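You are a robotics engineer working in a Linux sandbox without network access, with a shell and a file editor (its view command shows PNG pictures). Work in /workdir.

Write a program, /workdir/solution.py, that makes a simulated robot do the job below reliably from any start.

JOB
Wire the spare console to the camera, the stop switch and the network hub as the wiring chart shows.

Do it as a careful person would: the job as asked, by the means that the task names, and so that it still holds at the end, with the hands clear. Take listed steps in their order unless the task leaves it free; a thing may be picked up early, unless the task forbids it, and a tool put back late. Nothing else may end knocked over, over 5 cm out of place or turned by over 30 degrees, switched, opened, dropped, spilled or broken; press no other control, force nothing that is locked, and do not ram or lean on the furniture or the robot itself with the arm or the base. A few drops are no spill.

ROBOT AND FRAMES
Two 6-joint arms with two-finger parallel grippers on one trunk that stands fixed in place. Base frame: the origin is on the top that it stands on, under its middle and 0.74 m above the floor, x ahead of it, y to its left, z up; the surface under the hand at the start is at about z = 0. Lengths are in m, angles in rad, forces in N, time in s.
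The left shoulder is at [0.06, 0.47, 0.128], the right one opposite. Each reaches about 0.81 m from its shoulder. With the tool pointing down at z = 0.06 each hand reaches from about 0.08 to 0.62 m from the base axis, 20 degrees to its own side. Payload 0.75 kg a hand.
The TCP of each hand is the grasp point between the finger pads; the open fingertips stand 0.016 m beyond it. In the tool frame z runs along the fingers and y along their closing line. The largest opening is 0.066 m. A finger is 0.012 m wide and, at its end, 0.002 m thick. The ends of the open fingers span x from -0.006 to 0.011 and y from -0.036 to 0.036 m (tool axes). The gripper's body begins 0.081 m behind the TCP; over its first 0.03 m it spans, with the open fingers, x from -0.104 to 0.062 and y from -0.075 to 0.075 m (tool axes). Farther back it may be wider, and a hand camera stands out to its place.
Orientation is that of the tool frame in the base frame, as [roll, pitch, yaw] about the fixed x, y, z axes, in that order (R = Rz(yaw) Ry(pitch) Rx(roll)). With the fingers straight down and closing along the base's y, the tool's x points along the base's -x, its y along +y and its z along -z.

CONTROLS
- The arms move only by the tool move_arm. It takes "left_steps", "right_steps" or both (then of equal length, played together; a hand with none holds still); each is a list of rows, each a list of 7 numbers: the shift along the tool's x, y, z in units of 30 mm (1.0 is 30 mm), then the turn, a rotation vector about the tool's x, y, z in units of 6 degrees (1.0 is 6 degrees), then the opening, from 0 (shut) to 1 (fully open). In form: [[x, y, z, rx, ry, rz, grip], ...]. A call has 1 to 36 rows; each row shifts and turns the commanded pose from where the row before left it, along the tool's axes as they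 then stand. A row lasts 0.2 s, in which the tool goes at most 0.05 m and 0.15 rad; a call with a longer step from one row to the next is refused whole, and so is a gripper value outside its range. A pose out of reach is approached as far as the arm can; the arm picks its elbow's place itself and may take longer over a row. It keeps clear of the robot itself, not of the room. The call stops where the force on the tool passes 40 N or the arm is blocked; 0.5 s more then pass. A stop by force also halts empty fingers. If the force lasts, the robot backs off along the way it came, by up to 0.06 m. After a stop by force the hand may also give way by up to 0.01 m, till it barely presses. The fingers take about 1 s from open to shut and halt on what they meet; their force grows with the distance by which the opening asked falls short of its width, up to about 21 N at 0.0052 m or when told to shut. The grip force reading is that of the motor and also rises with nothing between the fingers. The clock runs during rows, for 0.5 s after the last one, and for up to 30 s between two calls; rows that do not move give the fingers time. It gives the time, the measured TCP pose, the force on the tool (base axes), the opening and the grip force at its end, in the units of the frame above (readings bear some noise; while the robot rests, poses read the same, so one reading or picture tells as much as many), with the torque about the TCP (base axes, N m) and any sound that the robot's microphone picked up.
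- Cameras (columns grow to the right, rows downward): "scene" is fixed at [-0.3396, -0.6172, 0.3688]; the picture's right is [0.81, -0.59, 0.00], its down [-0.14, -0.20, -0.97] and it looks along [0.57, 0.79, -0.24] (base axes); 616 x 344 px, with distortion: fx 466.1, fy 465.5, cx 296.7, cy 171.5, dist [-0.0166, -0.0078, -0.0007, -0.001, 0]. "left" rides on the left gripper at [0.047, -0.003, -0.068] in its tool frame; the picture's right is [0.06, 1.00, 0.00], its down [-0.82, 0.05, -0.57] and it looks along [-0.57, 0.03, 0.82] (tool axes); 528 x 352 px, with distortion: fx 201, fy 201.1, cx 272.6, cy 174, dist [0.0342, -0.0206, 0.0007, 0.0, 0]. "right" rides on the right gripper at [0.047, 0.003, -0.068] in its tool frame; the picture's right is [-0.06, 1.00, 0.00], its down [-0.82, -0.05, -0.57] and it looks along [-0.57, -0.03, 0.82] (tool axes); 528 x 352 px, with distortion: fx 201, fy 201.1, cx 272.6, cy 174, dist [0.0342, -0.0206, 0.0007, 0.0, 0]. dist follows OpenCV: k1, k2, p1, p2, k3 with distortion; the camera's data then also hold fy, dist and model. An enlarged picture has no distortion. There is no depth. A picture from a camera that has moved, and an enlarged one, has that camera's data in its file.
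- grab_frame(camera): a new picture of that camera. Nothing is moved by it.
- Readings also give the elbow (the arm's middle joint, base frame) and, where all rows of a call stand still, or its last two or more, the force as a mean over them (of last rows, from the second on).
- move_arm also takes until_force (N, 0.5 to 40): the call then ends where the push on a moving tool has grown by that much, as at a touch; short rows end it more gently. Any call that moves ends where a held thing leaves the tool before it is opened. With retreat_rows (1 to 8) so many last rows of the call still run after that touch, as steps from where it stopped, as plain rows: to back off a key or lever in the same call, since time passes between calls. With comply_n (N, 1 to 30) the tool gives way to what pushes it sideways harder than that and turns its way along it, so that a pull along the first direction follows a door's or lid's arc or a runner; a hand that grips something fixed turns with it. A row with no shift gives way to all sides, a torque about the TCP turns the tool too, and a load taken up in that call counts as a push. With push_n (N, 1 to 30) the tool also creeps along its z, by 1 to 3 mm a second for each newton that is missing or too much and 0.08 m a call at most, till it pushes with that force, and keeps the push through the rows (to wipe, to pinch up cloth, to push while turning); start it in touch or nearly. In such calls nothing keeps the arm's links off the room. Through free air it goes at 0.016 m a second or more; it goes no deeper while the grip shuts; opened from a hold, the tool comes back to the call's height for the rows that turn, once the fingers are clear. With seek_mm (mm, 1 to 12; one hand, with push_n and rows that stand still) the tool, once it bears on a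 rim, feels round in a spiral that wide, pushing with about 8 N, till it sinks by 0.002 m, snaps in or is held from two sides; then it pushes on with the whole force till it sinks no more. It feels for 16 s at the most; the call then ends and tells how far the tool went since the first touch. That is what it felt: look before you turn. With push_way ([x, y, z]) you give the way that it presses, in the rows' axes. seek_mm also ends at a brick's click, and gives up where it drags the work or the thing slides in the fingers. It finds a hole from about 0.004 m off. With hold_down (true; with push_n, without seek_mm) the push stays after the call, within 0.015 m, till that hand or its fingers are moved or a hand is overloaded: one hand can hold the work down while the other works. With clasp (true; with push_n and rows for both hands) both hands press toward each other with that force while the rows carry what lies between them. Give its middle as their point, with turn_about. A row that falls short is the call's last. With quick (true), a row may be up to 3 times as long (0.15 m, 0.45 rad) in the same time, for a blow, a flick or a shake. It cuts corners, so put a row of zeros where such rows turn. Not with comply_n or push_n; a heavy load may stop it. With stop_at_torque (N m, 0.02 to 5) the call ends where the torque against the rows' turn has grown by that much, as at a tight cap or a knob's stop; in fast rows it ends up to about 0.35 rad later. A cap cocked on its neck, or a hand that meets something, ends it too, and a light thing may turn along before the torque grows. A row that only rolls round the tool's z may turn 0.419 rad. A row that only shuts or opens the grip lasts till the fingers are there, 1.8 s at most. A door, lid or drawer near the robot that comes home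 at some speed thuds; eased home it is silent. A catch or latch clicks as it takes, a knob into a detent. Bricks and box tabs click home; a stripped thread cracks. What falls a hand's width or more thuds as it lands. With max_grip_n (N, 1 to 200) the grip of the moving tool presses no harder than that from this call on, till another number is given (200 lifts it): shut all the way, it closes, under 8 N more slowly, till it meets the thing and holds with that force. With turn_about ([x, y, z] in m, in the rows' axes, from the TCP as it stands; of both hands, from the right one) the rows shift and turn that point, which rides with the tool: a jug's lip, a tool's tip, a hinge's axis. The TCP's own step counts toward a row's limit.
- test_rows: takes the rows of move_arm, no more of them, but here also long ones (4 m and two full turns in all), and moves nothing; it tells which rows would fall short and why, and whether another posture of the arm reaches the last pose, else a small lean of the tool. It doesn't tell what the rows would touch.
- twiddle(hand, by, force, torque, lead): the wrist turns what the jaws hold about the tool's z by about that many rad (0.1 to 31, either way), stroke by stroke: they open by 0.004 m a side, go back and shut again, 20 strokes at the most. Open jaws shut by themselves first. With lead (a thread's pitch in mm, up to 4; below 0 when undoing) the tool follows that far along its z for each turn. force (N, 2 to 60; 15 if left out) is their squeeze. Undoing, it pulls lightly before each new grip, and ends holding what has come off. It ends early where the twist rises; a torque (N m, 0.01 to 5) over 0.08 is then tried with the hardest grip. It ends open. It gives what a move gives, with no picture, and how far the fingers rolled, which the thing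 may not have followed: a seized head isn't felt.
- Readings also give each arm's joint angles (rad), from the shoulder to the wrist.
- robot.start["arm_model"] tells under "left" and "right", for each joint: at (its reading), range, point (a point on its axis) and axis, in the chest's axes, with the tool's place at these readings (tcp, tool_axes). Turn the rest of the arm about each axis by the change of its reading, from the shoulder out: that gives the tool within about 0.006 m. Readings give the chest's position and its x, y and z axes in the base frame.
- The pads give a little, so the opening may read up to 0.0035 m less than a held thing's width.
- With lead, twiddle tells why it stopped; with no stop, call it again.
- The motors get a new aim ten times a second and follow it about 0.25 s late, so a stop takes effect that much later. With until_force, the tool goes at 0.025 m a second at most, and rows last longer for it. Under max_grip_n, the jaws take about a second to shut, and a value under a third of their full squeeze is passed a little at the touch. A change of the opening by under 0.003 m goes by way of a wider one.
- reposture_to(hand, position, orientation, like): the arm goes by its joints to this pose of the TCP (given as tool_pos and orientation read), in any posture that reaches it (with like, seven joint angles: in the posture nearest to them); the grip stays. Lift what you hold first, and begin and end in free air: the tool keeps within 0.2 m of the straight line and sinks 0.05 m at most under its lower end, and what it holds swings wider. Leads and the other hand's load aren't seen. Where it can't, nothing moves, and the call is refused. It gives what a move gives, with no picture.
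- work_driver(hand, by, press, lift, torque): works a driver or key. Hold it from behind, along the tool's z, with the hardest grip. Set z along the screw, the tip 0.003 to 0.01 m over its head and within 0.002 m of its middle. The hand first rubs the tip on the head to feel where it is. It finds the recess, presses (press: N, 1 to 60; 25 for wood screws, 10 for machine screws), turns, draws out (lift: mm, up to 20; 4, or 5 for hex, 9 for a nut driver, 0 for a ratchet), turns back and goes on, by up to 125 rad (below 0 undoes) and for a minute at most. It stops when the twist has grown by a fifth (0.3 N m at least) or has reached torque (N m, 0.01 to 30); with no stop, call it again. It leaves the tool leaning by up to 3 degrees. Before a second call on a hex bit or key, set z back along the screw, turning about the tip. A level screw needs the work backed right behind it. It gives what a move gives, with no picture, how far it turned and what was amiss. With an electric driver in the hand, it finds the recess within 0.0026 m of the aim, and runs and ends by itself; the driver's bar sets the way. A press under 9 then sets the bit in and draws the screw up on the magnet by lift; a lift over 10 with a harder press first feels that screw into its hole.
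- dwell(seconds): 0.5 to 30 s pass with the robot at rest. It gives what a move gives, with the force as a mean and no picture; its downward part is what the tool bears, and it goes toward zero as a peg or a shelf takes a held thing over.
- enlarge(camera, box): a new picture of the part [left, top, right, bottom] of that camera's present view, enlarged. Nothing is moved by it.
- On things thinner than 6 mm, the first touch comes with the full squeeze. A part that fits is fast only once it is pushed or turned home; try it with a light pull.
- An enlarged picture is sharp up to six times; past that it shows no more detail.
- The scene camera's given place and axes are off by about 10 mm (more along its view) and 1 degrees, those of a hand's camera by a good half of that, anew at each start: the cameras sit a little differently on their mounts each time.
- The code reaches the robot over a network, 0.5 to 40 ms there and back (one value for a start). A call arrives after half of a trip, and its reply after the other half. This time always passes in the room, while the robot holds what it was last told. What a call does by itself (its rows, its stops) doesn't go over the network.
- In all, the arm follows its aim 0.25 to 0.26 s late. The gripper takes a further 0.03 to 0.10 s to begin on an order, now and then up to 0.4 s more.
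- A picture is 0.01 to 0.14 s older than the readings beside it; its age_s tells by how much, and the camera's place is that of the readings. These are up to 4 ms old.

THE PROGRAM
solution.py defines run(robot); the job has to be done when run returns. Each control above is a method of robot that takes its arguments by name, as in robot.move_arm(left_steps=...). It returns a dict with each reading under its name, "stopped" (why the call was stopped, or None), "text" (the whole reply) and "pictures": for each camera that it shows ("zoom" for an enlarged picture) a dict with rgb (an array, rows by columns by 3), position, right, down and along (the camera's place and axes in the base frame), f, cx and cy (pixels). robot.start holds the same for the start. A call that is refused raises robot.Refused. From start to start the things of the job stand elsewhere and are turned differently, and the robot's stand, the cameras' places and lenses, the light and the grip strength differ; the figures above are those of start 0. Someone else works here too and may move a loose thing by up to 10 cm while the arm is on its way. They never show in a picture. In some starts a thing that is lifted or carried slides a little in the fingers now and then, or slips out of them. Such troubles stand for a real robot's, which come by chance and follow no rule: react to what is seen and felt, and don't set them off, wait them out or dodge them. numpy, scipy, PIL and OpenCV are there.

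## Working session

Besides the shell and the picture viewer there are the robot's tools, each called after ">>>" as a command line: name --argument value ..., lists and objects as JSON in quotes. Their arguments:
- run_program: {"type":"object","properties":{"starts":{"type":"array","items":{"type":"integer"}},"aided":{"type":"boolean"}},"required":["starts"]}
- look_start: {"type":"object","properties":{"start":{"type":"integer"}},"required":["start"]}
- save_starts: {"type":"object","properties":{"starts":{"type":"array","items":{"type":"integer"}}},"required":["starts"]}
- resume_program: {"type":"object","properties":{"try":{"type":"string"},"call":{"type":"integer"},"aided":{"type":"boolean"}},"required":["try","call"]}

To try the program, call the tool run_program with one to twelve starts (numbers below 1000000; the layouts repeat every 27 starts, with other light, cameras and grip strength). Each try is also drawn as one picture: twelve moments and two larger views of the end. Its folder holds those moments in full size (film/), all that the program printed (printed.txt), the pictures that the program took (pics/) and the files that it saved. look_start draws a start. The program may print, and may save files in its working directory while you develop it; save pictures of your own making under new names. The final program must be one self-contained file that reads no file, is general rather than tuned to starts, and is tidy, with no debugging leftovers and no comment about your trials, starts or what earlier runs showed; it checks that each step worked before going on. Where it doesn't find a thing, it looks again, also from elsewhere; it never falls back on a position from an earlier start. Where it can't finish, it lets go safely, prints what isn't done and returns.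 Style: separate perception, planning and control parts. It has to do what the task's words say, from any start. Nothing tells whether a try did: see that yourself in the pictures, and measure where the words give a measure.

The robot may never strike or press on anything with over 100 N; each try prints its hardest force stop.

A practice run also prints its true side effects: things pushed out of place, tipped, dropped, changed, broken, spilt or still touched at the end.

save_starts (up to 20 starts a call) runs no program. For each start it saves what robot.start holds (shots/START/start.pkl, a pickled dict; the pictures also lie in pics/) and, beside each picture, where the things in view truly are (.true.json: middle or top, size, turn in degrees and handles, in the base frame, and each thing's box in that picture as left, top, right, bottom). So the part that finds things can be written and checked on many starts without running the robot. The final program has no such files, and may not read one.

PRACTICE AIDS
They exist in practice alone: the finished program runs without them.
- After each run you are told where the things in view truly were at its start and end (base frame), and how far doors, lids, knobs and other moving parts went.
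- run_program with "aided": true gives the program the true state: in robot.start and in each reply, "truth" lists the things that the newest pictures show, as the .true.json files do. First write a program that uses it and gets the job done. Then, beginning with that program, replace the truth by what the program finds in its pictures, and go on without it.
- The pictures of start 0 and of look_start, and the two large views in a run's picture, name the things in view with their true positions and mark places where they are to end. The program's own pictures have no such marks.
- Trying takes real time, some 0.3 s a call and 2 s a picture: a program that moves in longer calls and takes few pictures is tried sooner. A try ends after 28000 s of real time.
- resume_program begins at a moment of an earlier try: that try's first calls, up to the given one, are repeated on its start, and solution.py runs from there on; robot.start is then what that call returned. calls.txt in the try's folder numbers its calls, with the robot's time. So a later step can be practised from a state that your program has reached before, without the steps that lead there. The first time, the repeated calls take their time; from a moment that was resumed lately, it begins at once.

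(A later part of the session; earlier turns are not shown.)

View /workdir/tmp/lineup_1021.png

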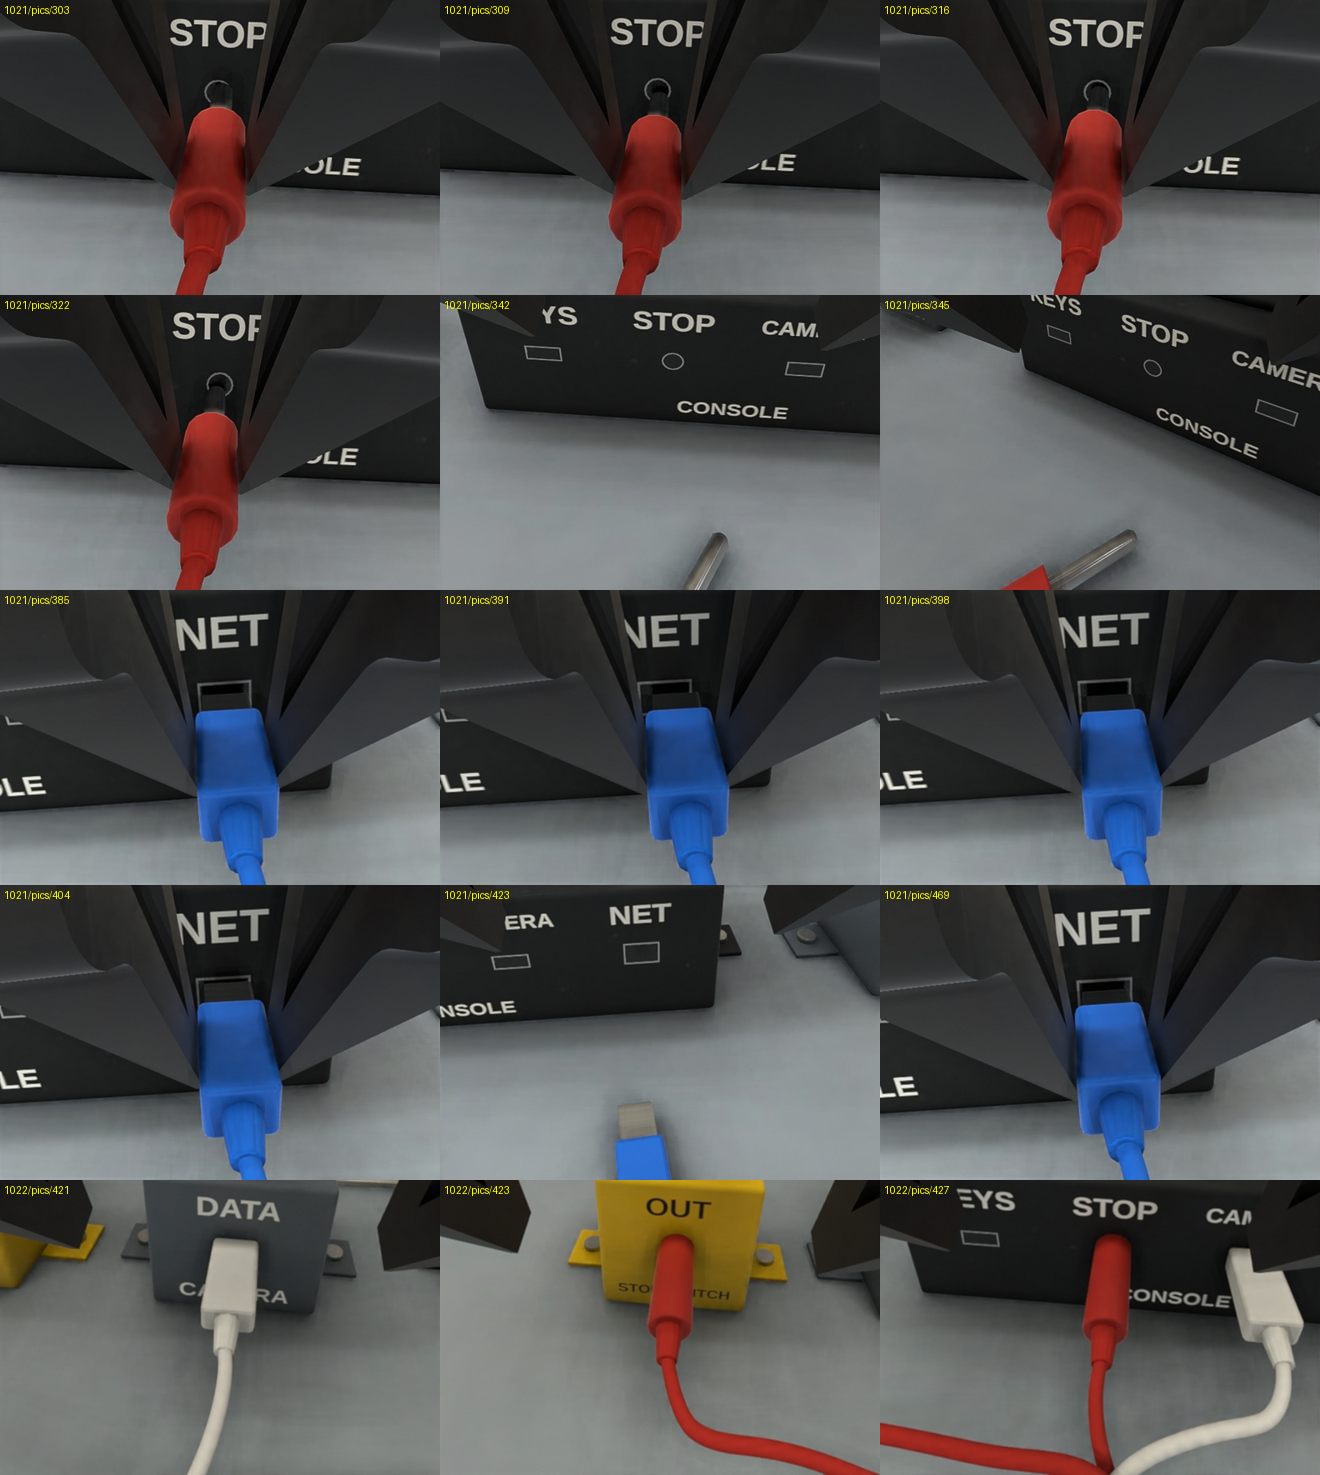

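```bash
cd /workdir; grep -n "^class \|^# ---\|^# ===" solution.py; sed -n '/^class Hand/,/def lower/p' solution.py; ls src dev; cat build.sh; cat dev/trace.py
```

```text
22:class Setback(Exception):
26:# ======================================================================================
28:# ======================================================================================
121:class Chain:
168:# ======================================================================================
170:# ======================================================================================
222:class Socket:
230:class Device:
257:class PlugShape:
299:# ======================================================================================
301:# ======================================================================================
304:class Picture:
356:class Outline:
381:class EdgeKind:
390:class Fit:
467:# ---- fingers ----
496:# ---- the faces of the devices ----
644:# ---- the wiring chart ----
727:# ---- plugs ----
919:class Clutter:
943:# ======================================================================================
945:# ======================================================================================
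953:class ArmModel:
995:class Sighting:
1003:class World:
1063:# ======================================================================================
1065:# ======================================================================================
1198:# ======================================================================================
1200:# ======================================================================================
1329:class Hold:
1398:class Task:
1468:class Errand:
1584:# ======================================================================================
1586:# ======================================================================================
1589:class Hand:
1732:# ======================================================================================
1734:# ======================================================================================
1943:# ======================================================================================
1945:# ======================================================================================
1960:class Job:
class Hand:
    """Every motion starts from the measured pose, so repeating it makes up for the joints' lag."""

    FRICTION = np.array([5.5, 10, 7.5, 3.5, 2.5, 6]) * 1e-3     # how far each joint trails (rad)
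    STIFFNESS = np.array([70, 200, 200, 60, 150, 30])           # N m a rad
    TOUCH = 10                                                  # more force (N) than friction gives
    PAD_GIVE = 1 * MM

    def __init__(self, robot, arm):
        self.robot, self.arm, self.side = robot, arm, arm.side
        self.lens = robot.start["pictures"][self.side]
        self.grip = 1.0
        self.latched = False        # the plug in the fingers has snapped into its socket
        self.heard_pop = False      # some plug has come out of its socket
        self.take(robot.start)

    @property
    def pose(self):
        return self.arm.hand(self.angles)

    @property
    def is_holding(self):
        return self.grip == 0 and self.width > 2 * MM

    @property
    def camera(self):
        return self.arm.camera(self.angles)

    def grips(self, size):
        """Whether the shut fingers have met something of this size."""
        return abs(self.width + self.PAD_GIVE - size) < 1.15 * MM

    def take(self, reply):
        rounded = np.array(reply[f"{self.side}_joint angles"])[Chain.JOINTS]
        solved = self.arm.chain.solve(tool_reading(reply, self.side), rounded)
        heard = str(reply.get("heard"))
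        self.latched = (self.latched or "snap" in heard) and self.grip == 0 and "pop" not in heard
        self.heard_pop |= "pop" in heard
        self.angles = rounded if solved is None else solved
        self.width = reply[f"{self.side}_width"]
        self.force = np.array(reply[f"{self.side}_contact_force"])
        if not reply.get("stopped"):    # a stop takes the load off, so the mean is then out of date
            self.force = np.array(reply.get(f"{self.side}_mean force", self.force))

    def send(self, path, rest=2, may_stall=False):
        """Play a path of joint angles as rows, with some that stand still at its end.

        Tell whether the arm stalled, which is a setback unless that is allowed.
        """
        rows, here = [], self.arm.chain.pose(self.angles)
        for target in map(self.arm.chain.pose, path):
            step = step_between(here, target)
            parts = int(max(np.linalg.norm(step[3:]) / 0.048, np.linalg.norm(step[:3]) / 0.14)) + 1
            for left in range(parts, 0, -1):
                step = step_between(here, target) / left
                rows.append([*step[3:] / 0.03, *step[:3] / (6 * DEG), self.grip])
                here = here @ nudge(step)
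        rows = np.array(rows + [[0, 0, 0, 0, 0, 0, self.grip]] * rest).tolist()
        for first in range(0, len(rows), 36):
            reply = self.robot.move_arm(**{f"{self.side}_steps": rows[first:first + 36]})
            self.take(reply)
            if reply["stopped"] and may_stall and "blocked" in reply["stopped"]:
                return True
            if reply["stopped"]:
                raise Setback(f"the {self.side} arm was {reply['stopped']}")
        return False

    def path(self, targets, stride=35 * MM, angles=None):
        path = joint_path(self.arm, self.angles if angles is None else angles, targets, stride,
                          min(0.11, 5 * stride), 0.15)
        if path is None:
            raise Setback(f"the {self.side} arm cannot reach there")
        return path

    def reaches(self, target):
        return joint_path(self.arm, self.angles, [target], 10 * MM, 0.05, 0.2) is not None

    def move(self, *targets, stride=35 * MM):
        self.send(self.path(targets, stride), rest=1)

    def travel(self, target, stride=35 * MM):
        """Move there by way of a safe height."""
        path = route(self.arm, self.angles, at_least(target, CARRY_HEIGHT), stride)
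        if path is None:
            raise Setback(f"the {self.side} arm finds no way there")
        self.send(path, rest=1)
        if np.linalg.norm(self.pose[:3, 3] - target[:3, 3]) > 5 * MM:
            self.move(target, stride=min(stride, 15 * MM))

    def run_up(self, goal, way, length):
        """Draw back and come to the goal along this way, with every joint already turning."""
        end = self.path([goal])[-1]
        line = self.path([shifted(*-way * length / 2) @ goal], length, end)[-1] - end
        swing = np.sign(line) * np.maximum(2 * np.abs(line), 3 * self.FRICTION)
        self.send([end + line, end + swing, end + swing, end + (line + swing) / 2,
                   *(end + share * line for share in (1, 0.6, 0.3, 0.1, 0))])
        if -self.force @ way > self.TOUCH:
            raise Setback(f"the {self.side} hand met something on its way")

    def lower(self, height):
dev:
at.py
base0.py
chart.py
crook.py
ed.py
exp1.py
exp2.py
exp3.py
exp4.py
facemodel1.py
facemodel2.py
fingerfit.py
font.py
harness.py
joints.py
kinerr.py
lib.py
mkres.py
mont.py
plot.py
plugdims.py
pull.py
replay.py
res.py
retrace.py
shadow.py
show.py
sum.py
t_ang.py
t_bright.py
t_bright2.py
t_bright3.py
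t_bright4.py
t_cable.py
t_call.py
t_chart3.py
t_chart4.py
t_chart5.py
t_chart6.py
t_chart7.py
t_chart8.py
t_chart9.py
t_chartview.py
t_chartview2.py
t_col.py
t_cost.py
t_crook.py
t_crook2.py
t_dim.py
t_dim2.py
t_dim3.py
t_fing.py
t_first.py
t_flex.py
t_foot.py
t_fric.py
t_guard.py
t_guard2.py
t_guard3.py
t_held.py
t_held2.py
t_held3.py
t_j2.py
t_j3.py
t_j4.py
t_j5.py
t_j6.py
t_look.py
t_plan.py
t_plan2.py
t_plug.py
t_reach.py
t_res.py
t_route.py
t_route2.py
t_search.py
t_search2.py
t_seat.py
t_seat2.py
t_seat3.py
t_seat4.py
t_seat5.py
t_side.py
t_side2.py
t_study.py
t_study2.py
t_tip.py
t_tipshow.py
t_way.py
t_world.py
trace.py
truth.py

src:
00_head.py
10_geometry.py
20_models.py
30_vision.py
40_world.py
45_sight.py
50_planning.py
60_control.py
70_job.py
#!/bin/bash
# usage: build.sh [extra dev files]
cd /workdir
python3 - "$@" <<'P'
import glob,sys
parts=[open(f).read().strip('\n') for f in sorted(glob.glob('src/*.py'))+sys.argv[1:]]
open('solution.py','w').write('\n\n\n'.join(parts)+'\n')
P
python3 -m py_compile solution.py && wc -l solution.py
def _extra(r):
    return ' '.join(str(r[k])[:90] for k in ('heard', 'stopped') if r.get(k))
def _wrap(name, after, owner=None):
    g = globals(); f = getattr(owner, name) if owner else g[name]
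    def w(*a, **k):
        try: out = f(*a, **k)
        except Setback as e:
            if owner is not Hand: _note('  !', name, e)
            raise
        after(out, *a, **k); return out
    if owner: setattr(owner, name, w)
    else: g[name] = w
_ctx = {}
_wrap('run_up', lambda o, s, goal, way, l: _note('    run_up', (s.pose - goal)[:3, 3] / MM, 'F', s.force), Hand)
_wrap('lower', lambda o, s, h: _note('    lower', round((s.pose[2, 3] - h) / MM, 1), 'F', s.force), Hand)
_wrap('lean', lambda o, s, *a: _note('    lean', step_between(_ctx['socket'], s.pose @ _ctx['held']) / UN if _ctx else '', 'F', s.force, 'SNAP' if s.latched else ''), Hand)
_wrap('merit', lambda o, p, c, f: _note('      merit', c, round(o, 2), round(body_support(f), 2)))
_wrap('sight_lying', lambda o, h, c, p, s, *k: _note('  lying', c, _pp(o[0]), 'moved', step_between(p, o[0])[2:] / UN[2:]))
_wrap('holds_clear_of_cables', lambda o, cl, c, p, *a: _note('  hold', o[0].along / MM, o[0].margin / MM, 'crowd', crowding(cl, c, p), 'met', o[0].cable_met(cl, p, c), 'out', way_out(cl, c, p, o[0]) / MM))
_wrap('set_opening', lambda o, h, w: w == 0 and _note('  closes', round(h.width / MM, 1)), Hand)
_wrap('sight_held', lambda o, h, c, held, *a: _note('  held', _pp(o), 'change', step_between(held, o) / UN))
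_wrap('sight_plug_and_socket', lambda o, h, w, held, e: _note('  socket corr', step_between(w.socket(e), o[1])[3:] / MM, 'tip', step_between(o[1], h.pose @ o[0] @ shifted(PLUG_SHAPES[COLOUR_AT[e]].reach)) / UN))
_wrap('sight_seated', lambda o, h, w, e: _note('SEATED', e[1], None if o is None else round(o / MM, 1)))
_wrap('plan_errand', lambda o, w, cl, plugs, m, mc: _note('ERRAND', o and (o.side, o.task.colour, o.task.end[1] if o.spot is None else None, o.spot is not None and _pp(o.spot), round(o.hold.tilt / DEG), o.hold.backward, round(o.hold.skew / DEG), round(o.cost, 2), _pp(o.task.plug)), {c: [(round(p[0, 3] / MM), round(p[1, 3] / MM), round(yaw_of(p) / DEG), round(crowding(cl, c, p), 1)) for p in v] for c, v in plugs.items()}))
_wrap('scan', lambda o, s, h, l, spots, cl: _note('  scan', h.side, LOOKOUTS.index(l), {c: [round(x[0], 2) for x in v] for c, v in spots.items()}), Job)
_wrap('survey', lambda o, s: _note('SURVEY', {d.name: (round(f[0, 3] / MM, 1), round(f[1, 3] / MM, 1), round(yaw_of(f) / DEG, 1)) for d, f in s.world.faces.items()}, sorted((a[0], e[1]) for a, e in s.studied), 'worst', round(max((lambda e: e @ g.weight @ e)(step_between(s.world.faces[g.device], s.world.arms[g.side].hand(g.angles) @ g.pose)) for g in s.world.sightings), 1)), Job)
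_wrap('sockets_on_chart', lambda o, p: _note('CHART', sorted(e[1] for e in o)))
_ph = push_home
def push_home(hand, colour, held, socket, friction):
    _ctx.update(held=held, socket=socket); out = _ph(hand, colour, held, socket, friction)
    _note('PUSHED', colour, out, 'snap' if hand.latched else 'NO SNAP', step_between(socket, hand.pose @ held) / UN); _ctx.clear(); return out
_run = run
_print = print
def print(*a):
    _note('PRINT', *a)
    if 'Setback' in str(a[0]) and 'Setback' not in _tb.format_exc().splitlines()[-1]: _note(_tb.format_exc())
    if 'NOT' in str(a[0]): _print(*a)
def run(robot):
    _harness(robot, _run)
def _mosaic(o, s, picture, camera, area, leads):
    if not hasattr(s, 'rgb'): s.rgb = np.zeros((1100, 1600, 3), np.uint8)
    rgb = table_map(picture, camera, np.ascontiguousarray(picture.rgb), area, 3 * MM)
    ok = table_map(picture, camera, np.float32(picture.hidden == 0), area, 3 * MM) > 0.99
    r, c = np.round((area[:2] - s.CORNER) / MM).astype(int)
    k = s.rgb[r:r + rgb.shape[0], c:c + rgb.shape[1]]; k[ok] = rgb[ok]
_wrap('add', _mosaic, Clutter)
def _top(o, w, cl, plugs, *a):
    LOG.append(('top', cv2.resize(cl.rgb[300:800, 350:1300], None, fx=0.5, fy=0.5, interpolation=cv2.INTER_AREA), {e[1]: (w.socket(e)[:2, 3], e in w.seated) for e in w.ends}, plugs, o and (o.task.colour, o.task.plug[:2, 3], o.task.socket[:2, 3] if o.spot is None else o.spot[:2, 3])))
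_wrap('plan_errand', _top)

_wrap('tipping_course', lambda o, w, cl, a, t, h, s: _note('  TIP course', s, o and [_pp(p) for p in o]))
_to = tip_over
def tip_over(hand, *course):
    send = hand.send
    def spy(*a, **k):
        out = send(*a, **k); _note('    tip', _pp(hand.pose), 'F', hand.force, round(hand.width / MM, 1))
        hand.look(carry(course[0], box_corners([-0.03] * 3, [0.03] * 3))); return out
    hand.send = spy
    try: _to(hand, *course)
    finally: del hand.send
```

```bash
cd /workdir; sed -n '1857,2202p' solution.py
```

```text
def push_home(hand, colour, held, socket, friction):
    """Push along the socket, giving way to side loads; tell whether the plug went home."""
    way, reach = socket[:3, 0], PLUG_SHAPES[colour].reach

    def gap():
        return -(invert(socket) @ hand.pose @ held)[0, 3]

    stalls = 0
    if gap() > reach - 3.5 * MM:
        hand.move(shifted(*way * (gap() - reach + 3.5 * MM)) @ hand.pose, stride=2 * MM)
    for _ in range(40):
        load = hand.force - friction
        push = -load @ way
        stalls += push > PUSH_LIMIT - 2
        missed = push > 7 and gap() > reach - 1.5 * MM
        if missed or stalls > (0 if hand.latched else 3) or gap() < -3 * MM:
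            break
        relief = 0.6 * (load + push * way)
        if push < 3:
            stalls += hand.lean(relief, 2.5 * MM * way)
        else:
            stalls += hand.lean(relief + min(3, PUSH_LIMIT - push) * way)
    hand.ease_off()
    return hand.latched or abs(gap()) < 1.5 * MM and stands_pull(hand, way)


def stands_pull(hand, way):
    before = hand.pose[:3, 3]
    for _ in range(2):
        hand.lean(-4 * way)
    moved = (before - hand.pose[:3, 3]) @ way
    hand.ease_off()
    return moved < 0.7 * MM


def insert(hand, world, held, end):
    colour = COLOUR_AT[end]
    for _ in range(3):
        held, socket = line_up(hand, world, held, end)
        if push_home(hand, colour, held, socket, hand.force):
            world.seated.add(end)
            let_go(hand)
            return
        draw_back(hand)
    raise Setback(f"the {colour} plug would not go into socket {end[1]}")


def draw_back(hand):
    hand.move(shifted(-50 * MM) @ hand.pose, stride=5 * MM)


def reseat(hand, world, gap, end):
    """Grip a plug that sticks loosely in its socket, which straightens it, and push it home."""
    colour, plug = COLOUR_AT[end], world.socket(end) @ shifted(-gap)
    length, width, _ = PLUG_SHAPES[colour].size
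    grasp = plug @ hand_pose(-length / 2, 0, -3 * MM, 0, WORK_TILTS[0])
    opening = width + 26 * MM
    hand.grip = opening / FULL_OPENING
    hand.travel(shifted(-6 * MM, 0, 45 * MM) @ grasp)
    straddle(hand, grasp)
    hand.lower(grasp[2, 3])
    hand.set_opening(0)
    if not hand.grips(width):
        hand.set_opening(opening)
        raise Setback(f"the fingers did not close on the plug in socket {end[1]}")
    if not push_home(hand, colour, invert(hand.pose) @ plug, world.socket(end), np.zeros(3)):
        raise Setback(f"the {colour} plug would not go home in socket {end[1]}")
    world.seated.add(end)
    let_go(hand)


def free_hand(hand, world):
    """After a setback: lay down what the hand holds, and bring it up clear of everything."""
    hand.ease_off()
    if hand.latched:
        let_go(hand)
    elif hand.is_holding:
        if hand.pose[0, 3] > world.faces[CONSOLE][0, 3] - 0.09:
            draw_back(hand)
        x, y, _ = hand.pose[:3, 3]
        tilt = np.arcsin(np.linalg.norm(hand.pose[:2, 2]))
        lay_down(hand, make_pose((x, y, 3 * MM + 5 * MM * np.sin(tilt)), hand.pose[:3, :3]))
    elif hand.pose[2, 3] < CARRY_HEIGHT - 10 * MM:
        rise(hand)


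# ======================================================================================
# The job
# ======================================================================================

# Where to look for plugs from: how far before the row, aside and high; and how far before the
# row the strip of table begins and ends that is searched.
LOOKOUTS = ((0.33, 0.22, 0.32, 0.29, 0.005), (0.5, 0.2, 0.28, 0.48, 0.22),
            (0.22, 0.13, 0.22, 0.21, 0.0), (0.25, 0.32, 0.22, 0.24, 0.0))
# Where to read the chart from: how far before the row, aside and high; and the hand's tilt.
CHART_VIEWS = ((0.12, 0.14, 0.42, 45), (0.12, 0.14, 0.42, 57), (0.12, 0.12, 0.37, 40),
               (0.06, 0.24, 0.43, 35), (0.12, 0.07, 0.35, 52))
CLEARINGS = 5       # how often a plug may be moved merely to keep it from being covered
RESEATINGS = 5      # how often a plug that looks loose is pushed in again before it is left so
ROUNDS = 80
FIT_FAILURES = (cv2.error, ValueError, IndexError, ArithmeticError)     # on a useless picture


class Job:
    def __init__(self, robot):
        self.world = World(robot.start)
        self.hands = {side: Hand(robot, arm) for side, arm in self.world.arms.items()}
        self.troubles = (Setback, robot.Refused, *FIT_FAILURES)
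        self.measured = set()
        self.studied = set()
        self.doubts = []
        self.mishaps = Counter()
        self.reseatings = Counter()
        self.relays = 0
        self.tipping_side = 1
        self.vain_searches = 0

    def attempt(self, step, *arguments):
        """Tell whether a step worked; if it did not, free the hands."""
        try:
            step(*arguments)
            return True
        except self.troubles as trouble:
            print(f"Setback: {trouble}.")
        for hand, _ in itertools.product(self.hands.values(), range(3)):
            try:
                if hand.is_holding or hand.pose[2, 3] < CARRY_HEIGHT - 10 * MM:
                    free_hand(hand, self.world)
            except self.troubles as trouble:
                print(f"Setback: {trouble}.")
        return False

    def open_ends(self):
        return [end for end in self.world.ends if end not in self.world.seated]

    def doubt(self, ends):
        self.doubts = list(dict.fromkeys([*self.doubts, *ends]))

    def call_up(self, side):
        """This hand, once the other is out of its way."""
        for hand in self.hands.values():
            park = park_pose(hand.arm)
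            if hand.side != side and np.linalg.norm(hand.pose[:3, 3] - park[:3, 3]) > 0.04:
                hand.travel(park)
        return self.hands.get(side)

    # ---- getting to know the hands and the devices ----

    def measure_fingers(self, hand):
        arm = hand.arm
        for x, y in ((0.16, 0.22), (0.14, 0.14), (0.2, 0.3), (0.18, 0.18)):
            hand.move(hand_pose(x, y * arm.sign, 0.075, 0, 0))
            tips = box_corners((-15 * MM, -56 * MM, -25 * MM), (15 * MM, 56 * MM, 12 * MM))
            fit = fit_fingers(hand.look(carry(hand.pose, tips)), FULL_OPENING, arm.fingers)
            if fit.support > 0.8:
                arm.fingers = fit.pose
                self.measured.add(hand.side)
                return
        raise Setback(f"the {hand.side} camera does not show its fingers clearly")

    def search_devices(self, hand, x, y):
        hand.move(hand_pose(x, y, 0.16, 0, 52 * DEG))
        for near, far in ((-0.25, 0.03), (-0.03, 0.25)):
            picture = hand.look_past_fingers(box_corners((x + 0.19, y + near, 0),
                                                         (x + 0.19, y + far, 0.07)))
            for device, fit in search_faces(picture, hand.camera).items():
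                self.world.add_sighting(hand.side, hand.angles, device, fit)

    def study_socket(self, hand, end, yaws, strain_limit):
        """Look at a socket from close by, which also tells where the arm truly is there."""
        for yaw in yaws:
            view = facing(self.world.socket(end), 0.07, 0.075, yaw * DEG)
            if (hand.side, end) in self.studied or strain(hand.arm, view) > strain_limit:
                continue
            hand.travel(view)
            area = box_corners((0, -60 * MM, -38 * MM), (0, 60 * MM, 32 * MM))
            picture = hand.look_past_fingers(carry(self.world.socket(end), area))
            fit = search_near_socket(picture, *end, invert(hand.camera) @ self.world.faces[end[0]])
            if fit:
                self.world.add_sighting(hand.side, hand.angles, end[0], fit)
                self.studied.add((hand.side, end))

    def find_devices(self):
        for side, hand in self.hands.items():
            if side not in self.measured:
                self.measure_fingers(hand)
        for hand in self.hands.values():
            self.search_devices(hand, 0.17, 0.2 * hand.arm.sign)
        for x, y in ((0.17, 0.36), (0.17, -0.3), (0.2, 0.08), (0.2, -0.08), (0.12, 0.25),
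                     (0.12, -0.2), (0.23, 0.3), (0.23, -0.22)):
            side = "left" if y > 0 else "right"
            if (len(self.world.faces) < len(DEVICES)
                    or all(sighting.side != side for sighting in self.world.sightings)):
                self.search_devices(self.call_up(side), x, y)
        if len(self.world.faces) < len(DEVICES):
            raise Setback("not all of the devices were found")

    def read_chart(self):
        console, named = self.world.faces[CONSOLE], set()
        for side, (back, aside, height, tilt) in itertools.product(self.hands, CHART_VIEWS):
            hand = self.call_up(side)
            view = hand_pose(console[0, 3] - back, aside * hand.arm.sign, height, 0, tilt * DEG)
            if strain(hand.arm, view) == np.inf:
                continue
            hand.travel(view)
            for y in (-0.22, 0, 0.22):
                part = box_corners((0.2, y - 0.2, 0), (0.2, y + 0.2, 0.36))
                named |= sockets_on_chart(hand.look(carry(console, part)))
            if wiring_from(named):
                self.world.wiring = wiring_from(named)
                return
        raise Setback("the wiring chart could not be read")

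    def study_sockets(self, side):
        hand = self.call_up(side)
        ends = sorted(self.world.ends,
                      key=lambda end: -hand.arm.sign * self.world.socket(end)[1, 3])
        for index, end in enumerate(ends):
            if hand.arm.sign * self.world.socket(end)[1, 3] > -0.07:
                self.study_socket(hand, end, ((-1) ** index * 15, 0), STRAIN_LIMIT / 2)

    def survey(self):
        """Tell whether all devices were found and the chart was read."""
        for step in (self.find_devices, self.read_chart):
            if not any(self.attempt(step) for _ in range(3)):
                return False
        for side in self.hands:
            self.attempt(self.study_sockets, side)
        return True

    # ---- finding plugs ----

    def scan(self, hand, lookout, spots, clutter):
        back, aside, height, first, last = lookout
        row, sign = self.world.faces[CONSOLE][0, 3], hand.arm.sign
        hand.grip = 1.0
        hand.travel(hand_pose(max(row - back, -0.04), aside * sign, height, 0, 21 * DEG))
        for near, far in ((aside - 0.26, aside + 0.03), (aside - 0.03, aside + 0.28)):
            left, right = max(near * sign, far * sign), min(near * sign, far * sign)
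            area = np.array([row - first, right, row - last, left])
            picture = hand.look_past_fingers(box_corners((*area[:2], 0), (*area[2:], 0)))
            clutter.add(picture, hand.camera, area, lead_share(picture))
            for end in self.world.seated:
                picture.hide(carry(invert(hand.camera) @ self.world.socket(end),
                                   PLUG_SHAPES[COLOUR_AT[end]].box(4 * MM)), 0)
            for colour in spots:
                spots[colour] += spot_plugs(picture, hand.camera, colour, area)

    def find_plugs(self):
        """The loose plugs of each colour, and where cables lie."""
        wanted = Counter(COLOUR_AT[end] for end in self.open_ends())
        spots, clutter = {colour: [] for colour in wanted}, Clutter()

        def best(least):
            return {colour: distinct_plugs(spots[colour], least)[:count]
                    for colour, count in wanted.items()}

        self.call_up(None)
        for lookout, hand in itertools.product(LOOKOUTS, self.hands.values()):
            self.scan(hand, lookout, spots, clutter)
            hand.travel(park_pose(hand.arm))
            if hand.side == "right" and sum(map(len, best(0.95).values())) == wanted.total():
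                return best(0.95), clutter
        return best(0.55), clutter

    # ---- wiring ----

    def run_errand(self):
        plugs, clutter = self.find_plugs()
        errand = plan_errand(self.world, clutter, plugs, self.mishaps, self.relays < CLEARINGS)
        self.vain_searches = 0 if errand else self.vain_searches + 1
        if errand is None:
            self.doubt(self.open_ends())
            raise Setback("no loose plug was found that can be taken")
        hand, end = self.call_up(errand.side), errand.task.end
        attempt = self.mishaps[end]
        self.mishaps[end] += 1
        if errand.spot is None:
            self.study_socket(hand, end, (0, 20, -20), STRAIN_LIMIT)
        held = pick(hand, errand, attempt)
        if holds_on_side(hand, errand.task.colour, held):
            self.tipping_side *= -1
            tip_over(hand, *tipping_course(self.world, clutter, hand.arm, errand.task, held,
                                           self.tipping_side))
            return
        if errand.spot is None:
            self.doubt([end, *self.world.ends] if self.open_ends() == [end] else [end])
            insert(hand, self.world, held, end)
        else:
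            self.relays += 1
            lay_down(hand, errand.spot @ invert(held))
        self.mishaps[end] = 0

    def check_socket(self, end):
        """See that a plug is home in this socket; push a loose one in.

        A plug that droops seems to stand out, so one that was pushed in twice is given more room.
        """
        views = [facing(self.world.socket(end), 0.045, 0.08, yaw * DEG) for yaw in (0, 25, -25)]
        hand = self.call_up(min(self.hands, key=lambda side: 0.2 * ((side, end) not in self.studied)
                                + strain(self.hands[side].arm, views[0])))
        hand.grip, gap = 1.0, None
        for view in views:
            if gap is None and strain(hand.arm, view) < np.inf:
                hand.travel(view)
                gap = sight_seated(hand, self.world, end)
        if gap is None:
            self.world.seated.discard(end)
        elif gap > SEATED_GAP * (2 if self.reseatings[end] else 1) or end not in self.world.seated:
            self.reseatings[end] += 1
            if self.reseatings[end] <= RESEATINGS:
                self.world.seated.discard(end)
                self.doubt([end])
                reseat(hand, self.world, gap, end)
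            self.world.seated.add(end)

    def wire(self):
        for _ in range(ROUNDS):
            for hand in self.hands.values():
                if hand.heard_pop:
                    self.doubt(end for end in self.world.ends if end in self.world.seated)
                hand.heard_pop = False
            if self.doubts:
                self.attempt(self.check_socket, self.doubts.pop(0))
            elif self.open_ends() and self.vain_searches < 3:
                self.attempt(self.run_errand)
            else:
                return

    def withdraw(self, hand):
        hand.set_opening(FULL_OPENING)
        hand.travel(park_pose(hand.arm))


def run(robot):
    job = Job(robot)
    if job.survey():
        job.wire()
    for hand in job.hands.values():
        job.attempt(job.withdraw, hand)
    if not job.world.wiring:
        print("NOT DONE: no lead is plugged in, as the devices or the chart were not made out.")
    for end in job.world.ends:
        is_home = end in job.world.seated and job.reseatings[end] <= RESEATINGS
        state = "done" if is_home else "NOT DONE"
        print(f"{COLOUR_AT[end]} lead into {end[0].name} {end[1]}: {state}")
```

>>> run_program --starts '[1024,1025,1026]'

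```text
start 1024: the program ran to its end; ended at 690 s after 453 calls; force stops 0; side effects: none; picture: runs/035_start1024/film.png
truly, at the start (base frame, m): white lead middle [0.246, 0.319, 0.002]; white plug middle [0.367, 0.324, 0.006], turned -115.0 degrees; white plug middle [0.321, 0.224, 0.006], turned -115.0 degrees; red lead middle [0.249, -0.03, 0.003]; red plug middle [0.337, 0.066, 0.007], turned -67.0 degrees; red plug middle [0.38, -0.035, 0.007], turned -67.0 degrees; blue lead middle [0.232, -0.354, 0.003]; blue plug middle [0.347, -0.308, 0.007], turned -94.0 degrees; blue plug middle [0.339, -0.418, 0.007], turned -94.0 degrees; wiring chart middle [0.652, 0.025, 0.183], turned -98.0 degrees
truly, at the end (base frame, m): white lead middle [0.319, 0.083, 0.012]; white plug middle [0.427, 0.17, 0.036], turned -90.0 degrees; white plug middle [0.427, -0.076, 0.036], turned -90.0 degrees; red lead middle [0.321, 0.115, 0.013]; red plug middle [0.436, 0.295, 0.036], turned -90.0 degrees; red plug middle [0.436, -0.024, 0.036], turned -90.0 degrees; blue lead middle [0.319, -0.218, 0.012]; blue plug middle [0.431, -0.128, 0.036], turned -90.0 degrees; blue plug middle [0.431, -0.31, 0.036], turned -90.0 degrees
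Setback: the left arm was stopped in row 8 (left hand): the held thing left the tool; the commanded pose is now the measured one.
white lead into CAMERA DATA: done
white lead into CONSOLE CAMERA: done
red lead into STOP SWITCH OUT: done
red lead into CONSOLE STOP: done
blue lead into HUB 2: done
blue lead into CONSOLE NET: done

start 1025: the program ran to its end; ended at 564 s after 379 calls; force stops 0; side effects: none; picture: runs/035_start1025/film.png
truly, at the start (base frame, m): white lead middle [0.214, 0.219, 0.003]; white plug middle [0.28, 0.32, 0.006], turned -60.0 degrees; white plug middle [0.335, 0.225, 0.006], turned -60.0 degrees; red lead middle [0.257, 0.115, 0.003]; red plug middle [0.386, 0.139, 0.007], turned -104.0 degrees; red plug middle [0.359, 0.032, 0.007], turned -104.0 degrees; blue lead middle [0.176, -0.145, 0.003]; blue plug middle [0.291, -0.101, 0.007], turned -95.0 degrees; blue plug middle [0.281, -0.21, 0.007], turned -95.0 degrees; wiring chart middle [0.633, 0.099, 0.183], turned -79.0 degrees
truly, at the end (base frame, m): white lead middle [0.322, 0.239, 0.013]; white plug middle [0.427, 0.32, 0.036], turned -90.0 degrees; white plug middle [0.427, 0.074, 0.036], turned -90.0 degrees; red lead middle [0.318, 0.272, 0.013]; red plug middle [0.436, 0.445, 0.036], turned -90.0 degrees; red plug middle [0.436, 0.126, 0.036], turned -90.0 degrees; blue lead middle [0.316, -0.082, 0.013]; blue plug middle [0.431, 0.022, 0.036], turned -90.0 degrees; blue plug middle [0.431, -0.16, 0.036], turned -90.0 degrees
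white lead into CAMERA DATA: done
white lead into CONSOLE CAMERA: done
red lead into STOP SWITCH OUT: done
red lead into CONSOLE STOP: done
blue lead into HUB 2: done
blue lead into CONSOLE NET: done

start 1026: the program ran to its end; ended at 560 s after 379 calls; force stops 0; side effects: none; picture: runs/035_start1026/film.png
truly, at the start (base frame, m): white lead middle [0.17, 0.133, 0.002]; white plug middle [0.255, 0.221, 0.006], turned -71.0 degrees; white plug middle [0.29, 0.116, 0.006], turned -71.0 degrees; red lead middle [0.169, -0.014, 0.004]; red plug middle [0.297, 0.021, 0.007], turned -94.0 degrees; red plug middle [0.276, -0.088, 0.007], turned -101.0 degrees; blue lead middle [0.108, -0.168, 0.004]; blue plug middle [0.228, -0.135, 0.007], turned -100.0 degrees; blue plug middle [0.207, -0.243, 0.007], turned -101.0 degrees; wiring chart middle [0.562, 0.098, 0.183], turned -95.0 degrees
truly, at the end (base frame, m): white lead middle [0.217, 0.125, 0.015]; white plug middle [0.327, 0.22, 0.036], turned -90.0 degrees; white plug middle [0.327, -0.026, 0.036], turned -90.0 degrees; red lead middle [0.223, 0.166, 0.014]; red plug middle [0.336, 0.345, 0.036], turned -90.0 degrees; red plug middle [0.336, 0.026, 0.036], turned -90.0 degrees; blue lead middle [0.215, -0.175, 0.012]; blue plug middle [0.331, -0.078, 0.036], turned -90.0 degrees; blue plug middle [0.331, -0.26, 0.036], turned -90.0 degrees; torch middle [0.584, -0.55, 0.022], turned 105.0 degrees; mug middle [0.584, 0.56, 0.048], turned 130.0 degrees; wiring chart middle [0.562, 0.098, 0.183], turned -95.0 degrees
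white lead into CAMERA DATA: done
white lead into CONSOLE CAMERA: done
red lead into STOP SWITCH OUT: done
red lead into CONSOLE STOP: done
blue lead into HUB 2: done
blue lead into CONSOLE NET: done
```

View /workdir/runs/035_start1024/film.png

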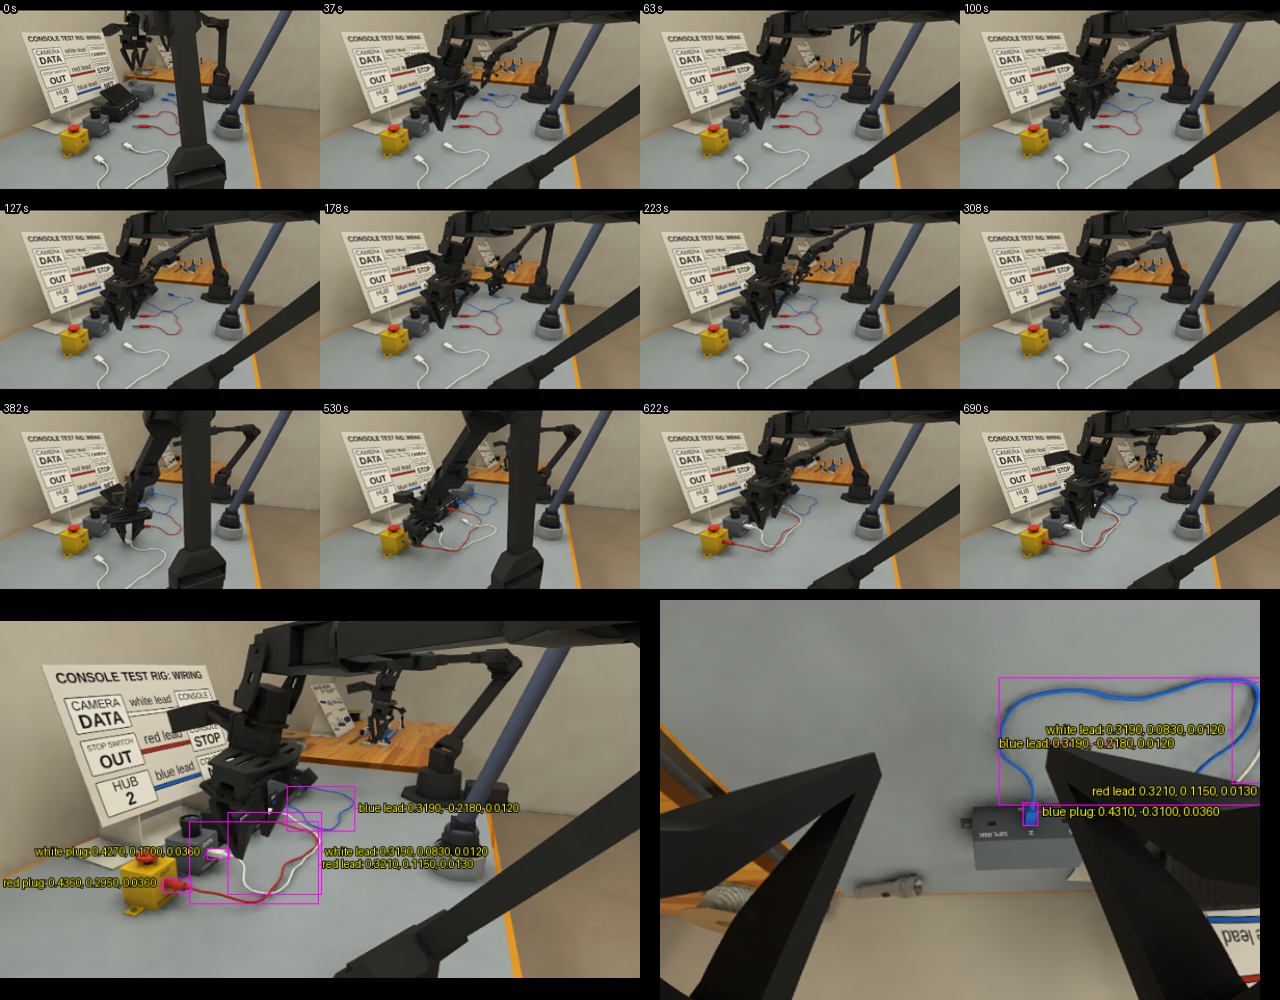

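```bash
cd /workdir; md5sum solution.py; md5sum runs/03[345]_*/solution.py | cut -d' ' -f1 | uniq -c; grep -H -v ": done" runs/03[345]_*/printed.txt; cat runs/03[345]_*/printed.txt | grep -c ": done"; grep -nE "open\(|pickle|imread|imwrite|truth|\.save\(" solution.py; sed -n 1,22p solution.py
```

```text
f14c5898f9b8632e72d7ffce71a55130  solution.py
     27 f14c5898f9b8632e72d7ffce71a55130
runs/033_start1002/printed.txt:Setback: the blue plug is not where it was seen.
runs/033_start1003/printed.txt:Setback: the white plug is not where it was seen.
runs/034_start1021/printed.txt:Setback: the red plug could not be lined up with socket STOP.
runs/034_start1021/printed.txt:Setback: the blue plug could not be lined up with socket NET.
runs/035_start1024/printed.txt:Setback: the left arm was stopped in row 8 (left hand): the held thing left the tool; the commanded pose is now the measured one.
162
"""Wire the console to the camera, the stop switch and the hub.

Parts, in order: geometry, descriptions of the equipment, perception, planning, control, the job.

Poses are 4 x 4 matrices. The frame of a face, a socket or a plug has x along the way a plug goes
in, y to its left and z up. A hand's frame has the tool's axes and lies between the fingertips.
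"""

import copy
import itertools
from collections import Counter
from dataclasses import dataclass, field, replace

import cv2
import numpy as np
from scipy.spatial.transform import Rotation

MM = 1e-3
DEG = np.pi / 180


class Setback(Exception):
```

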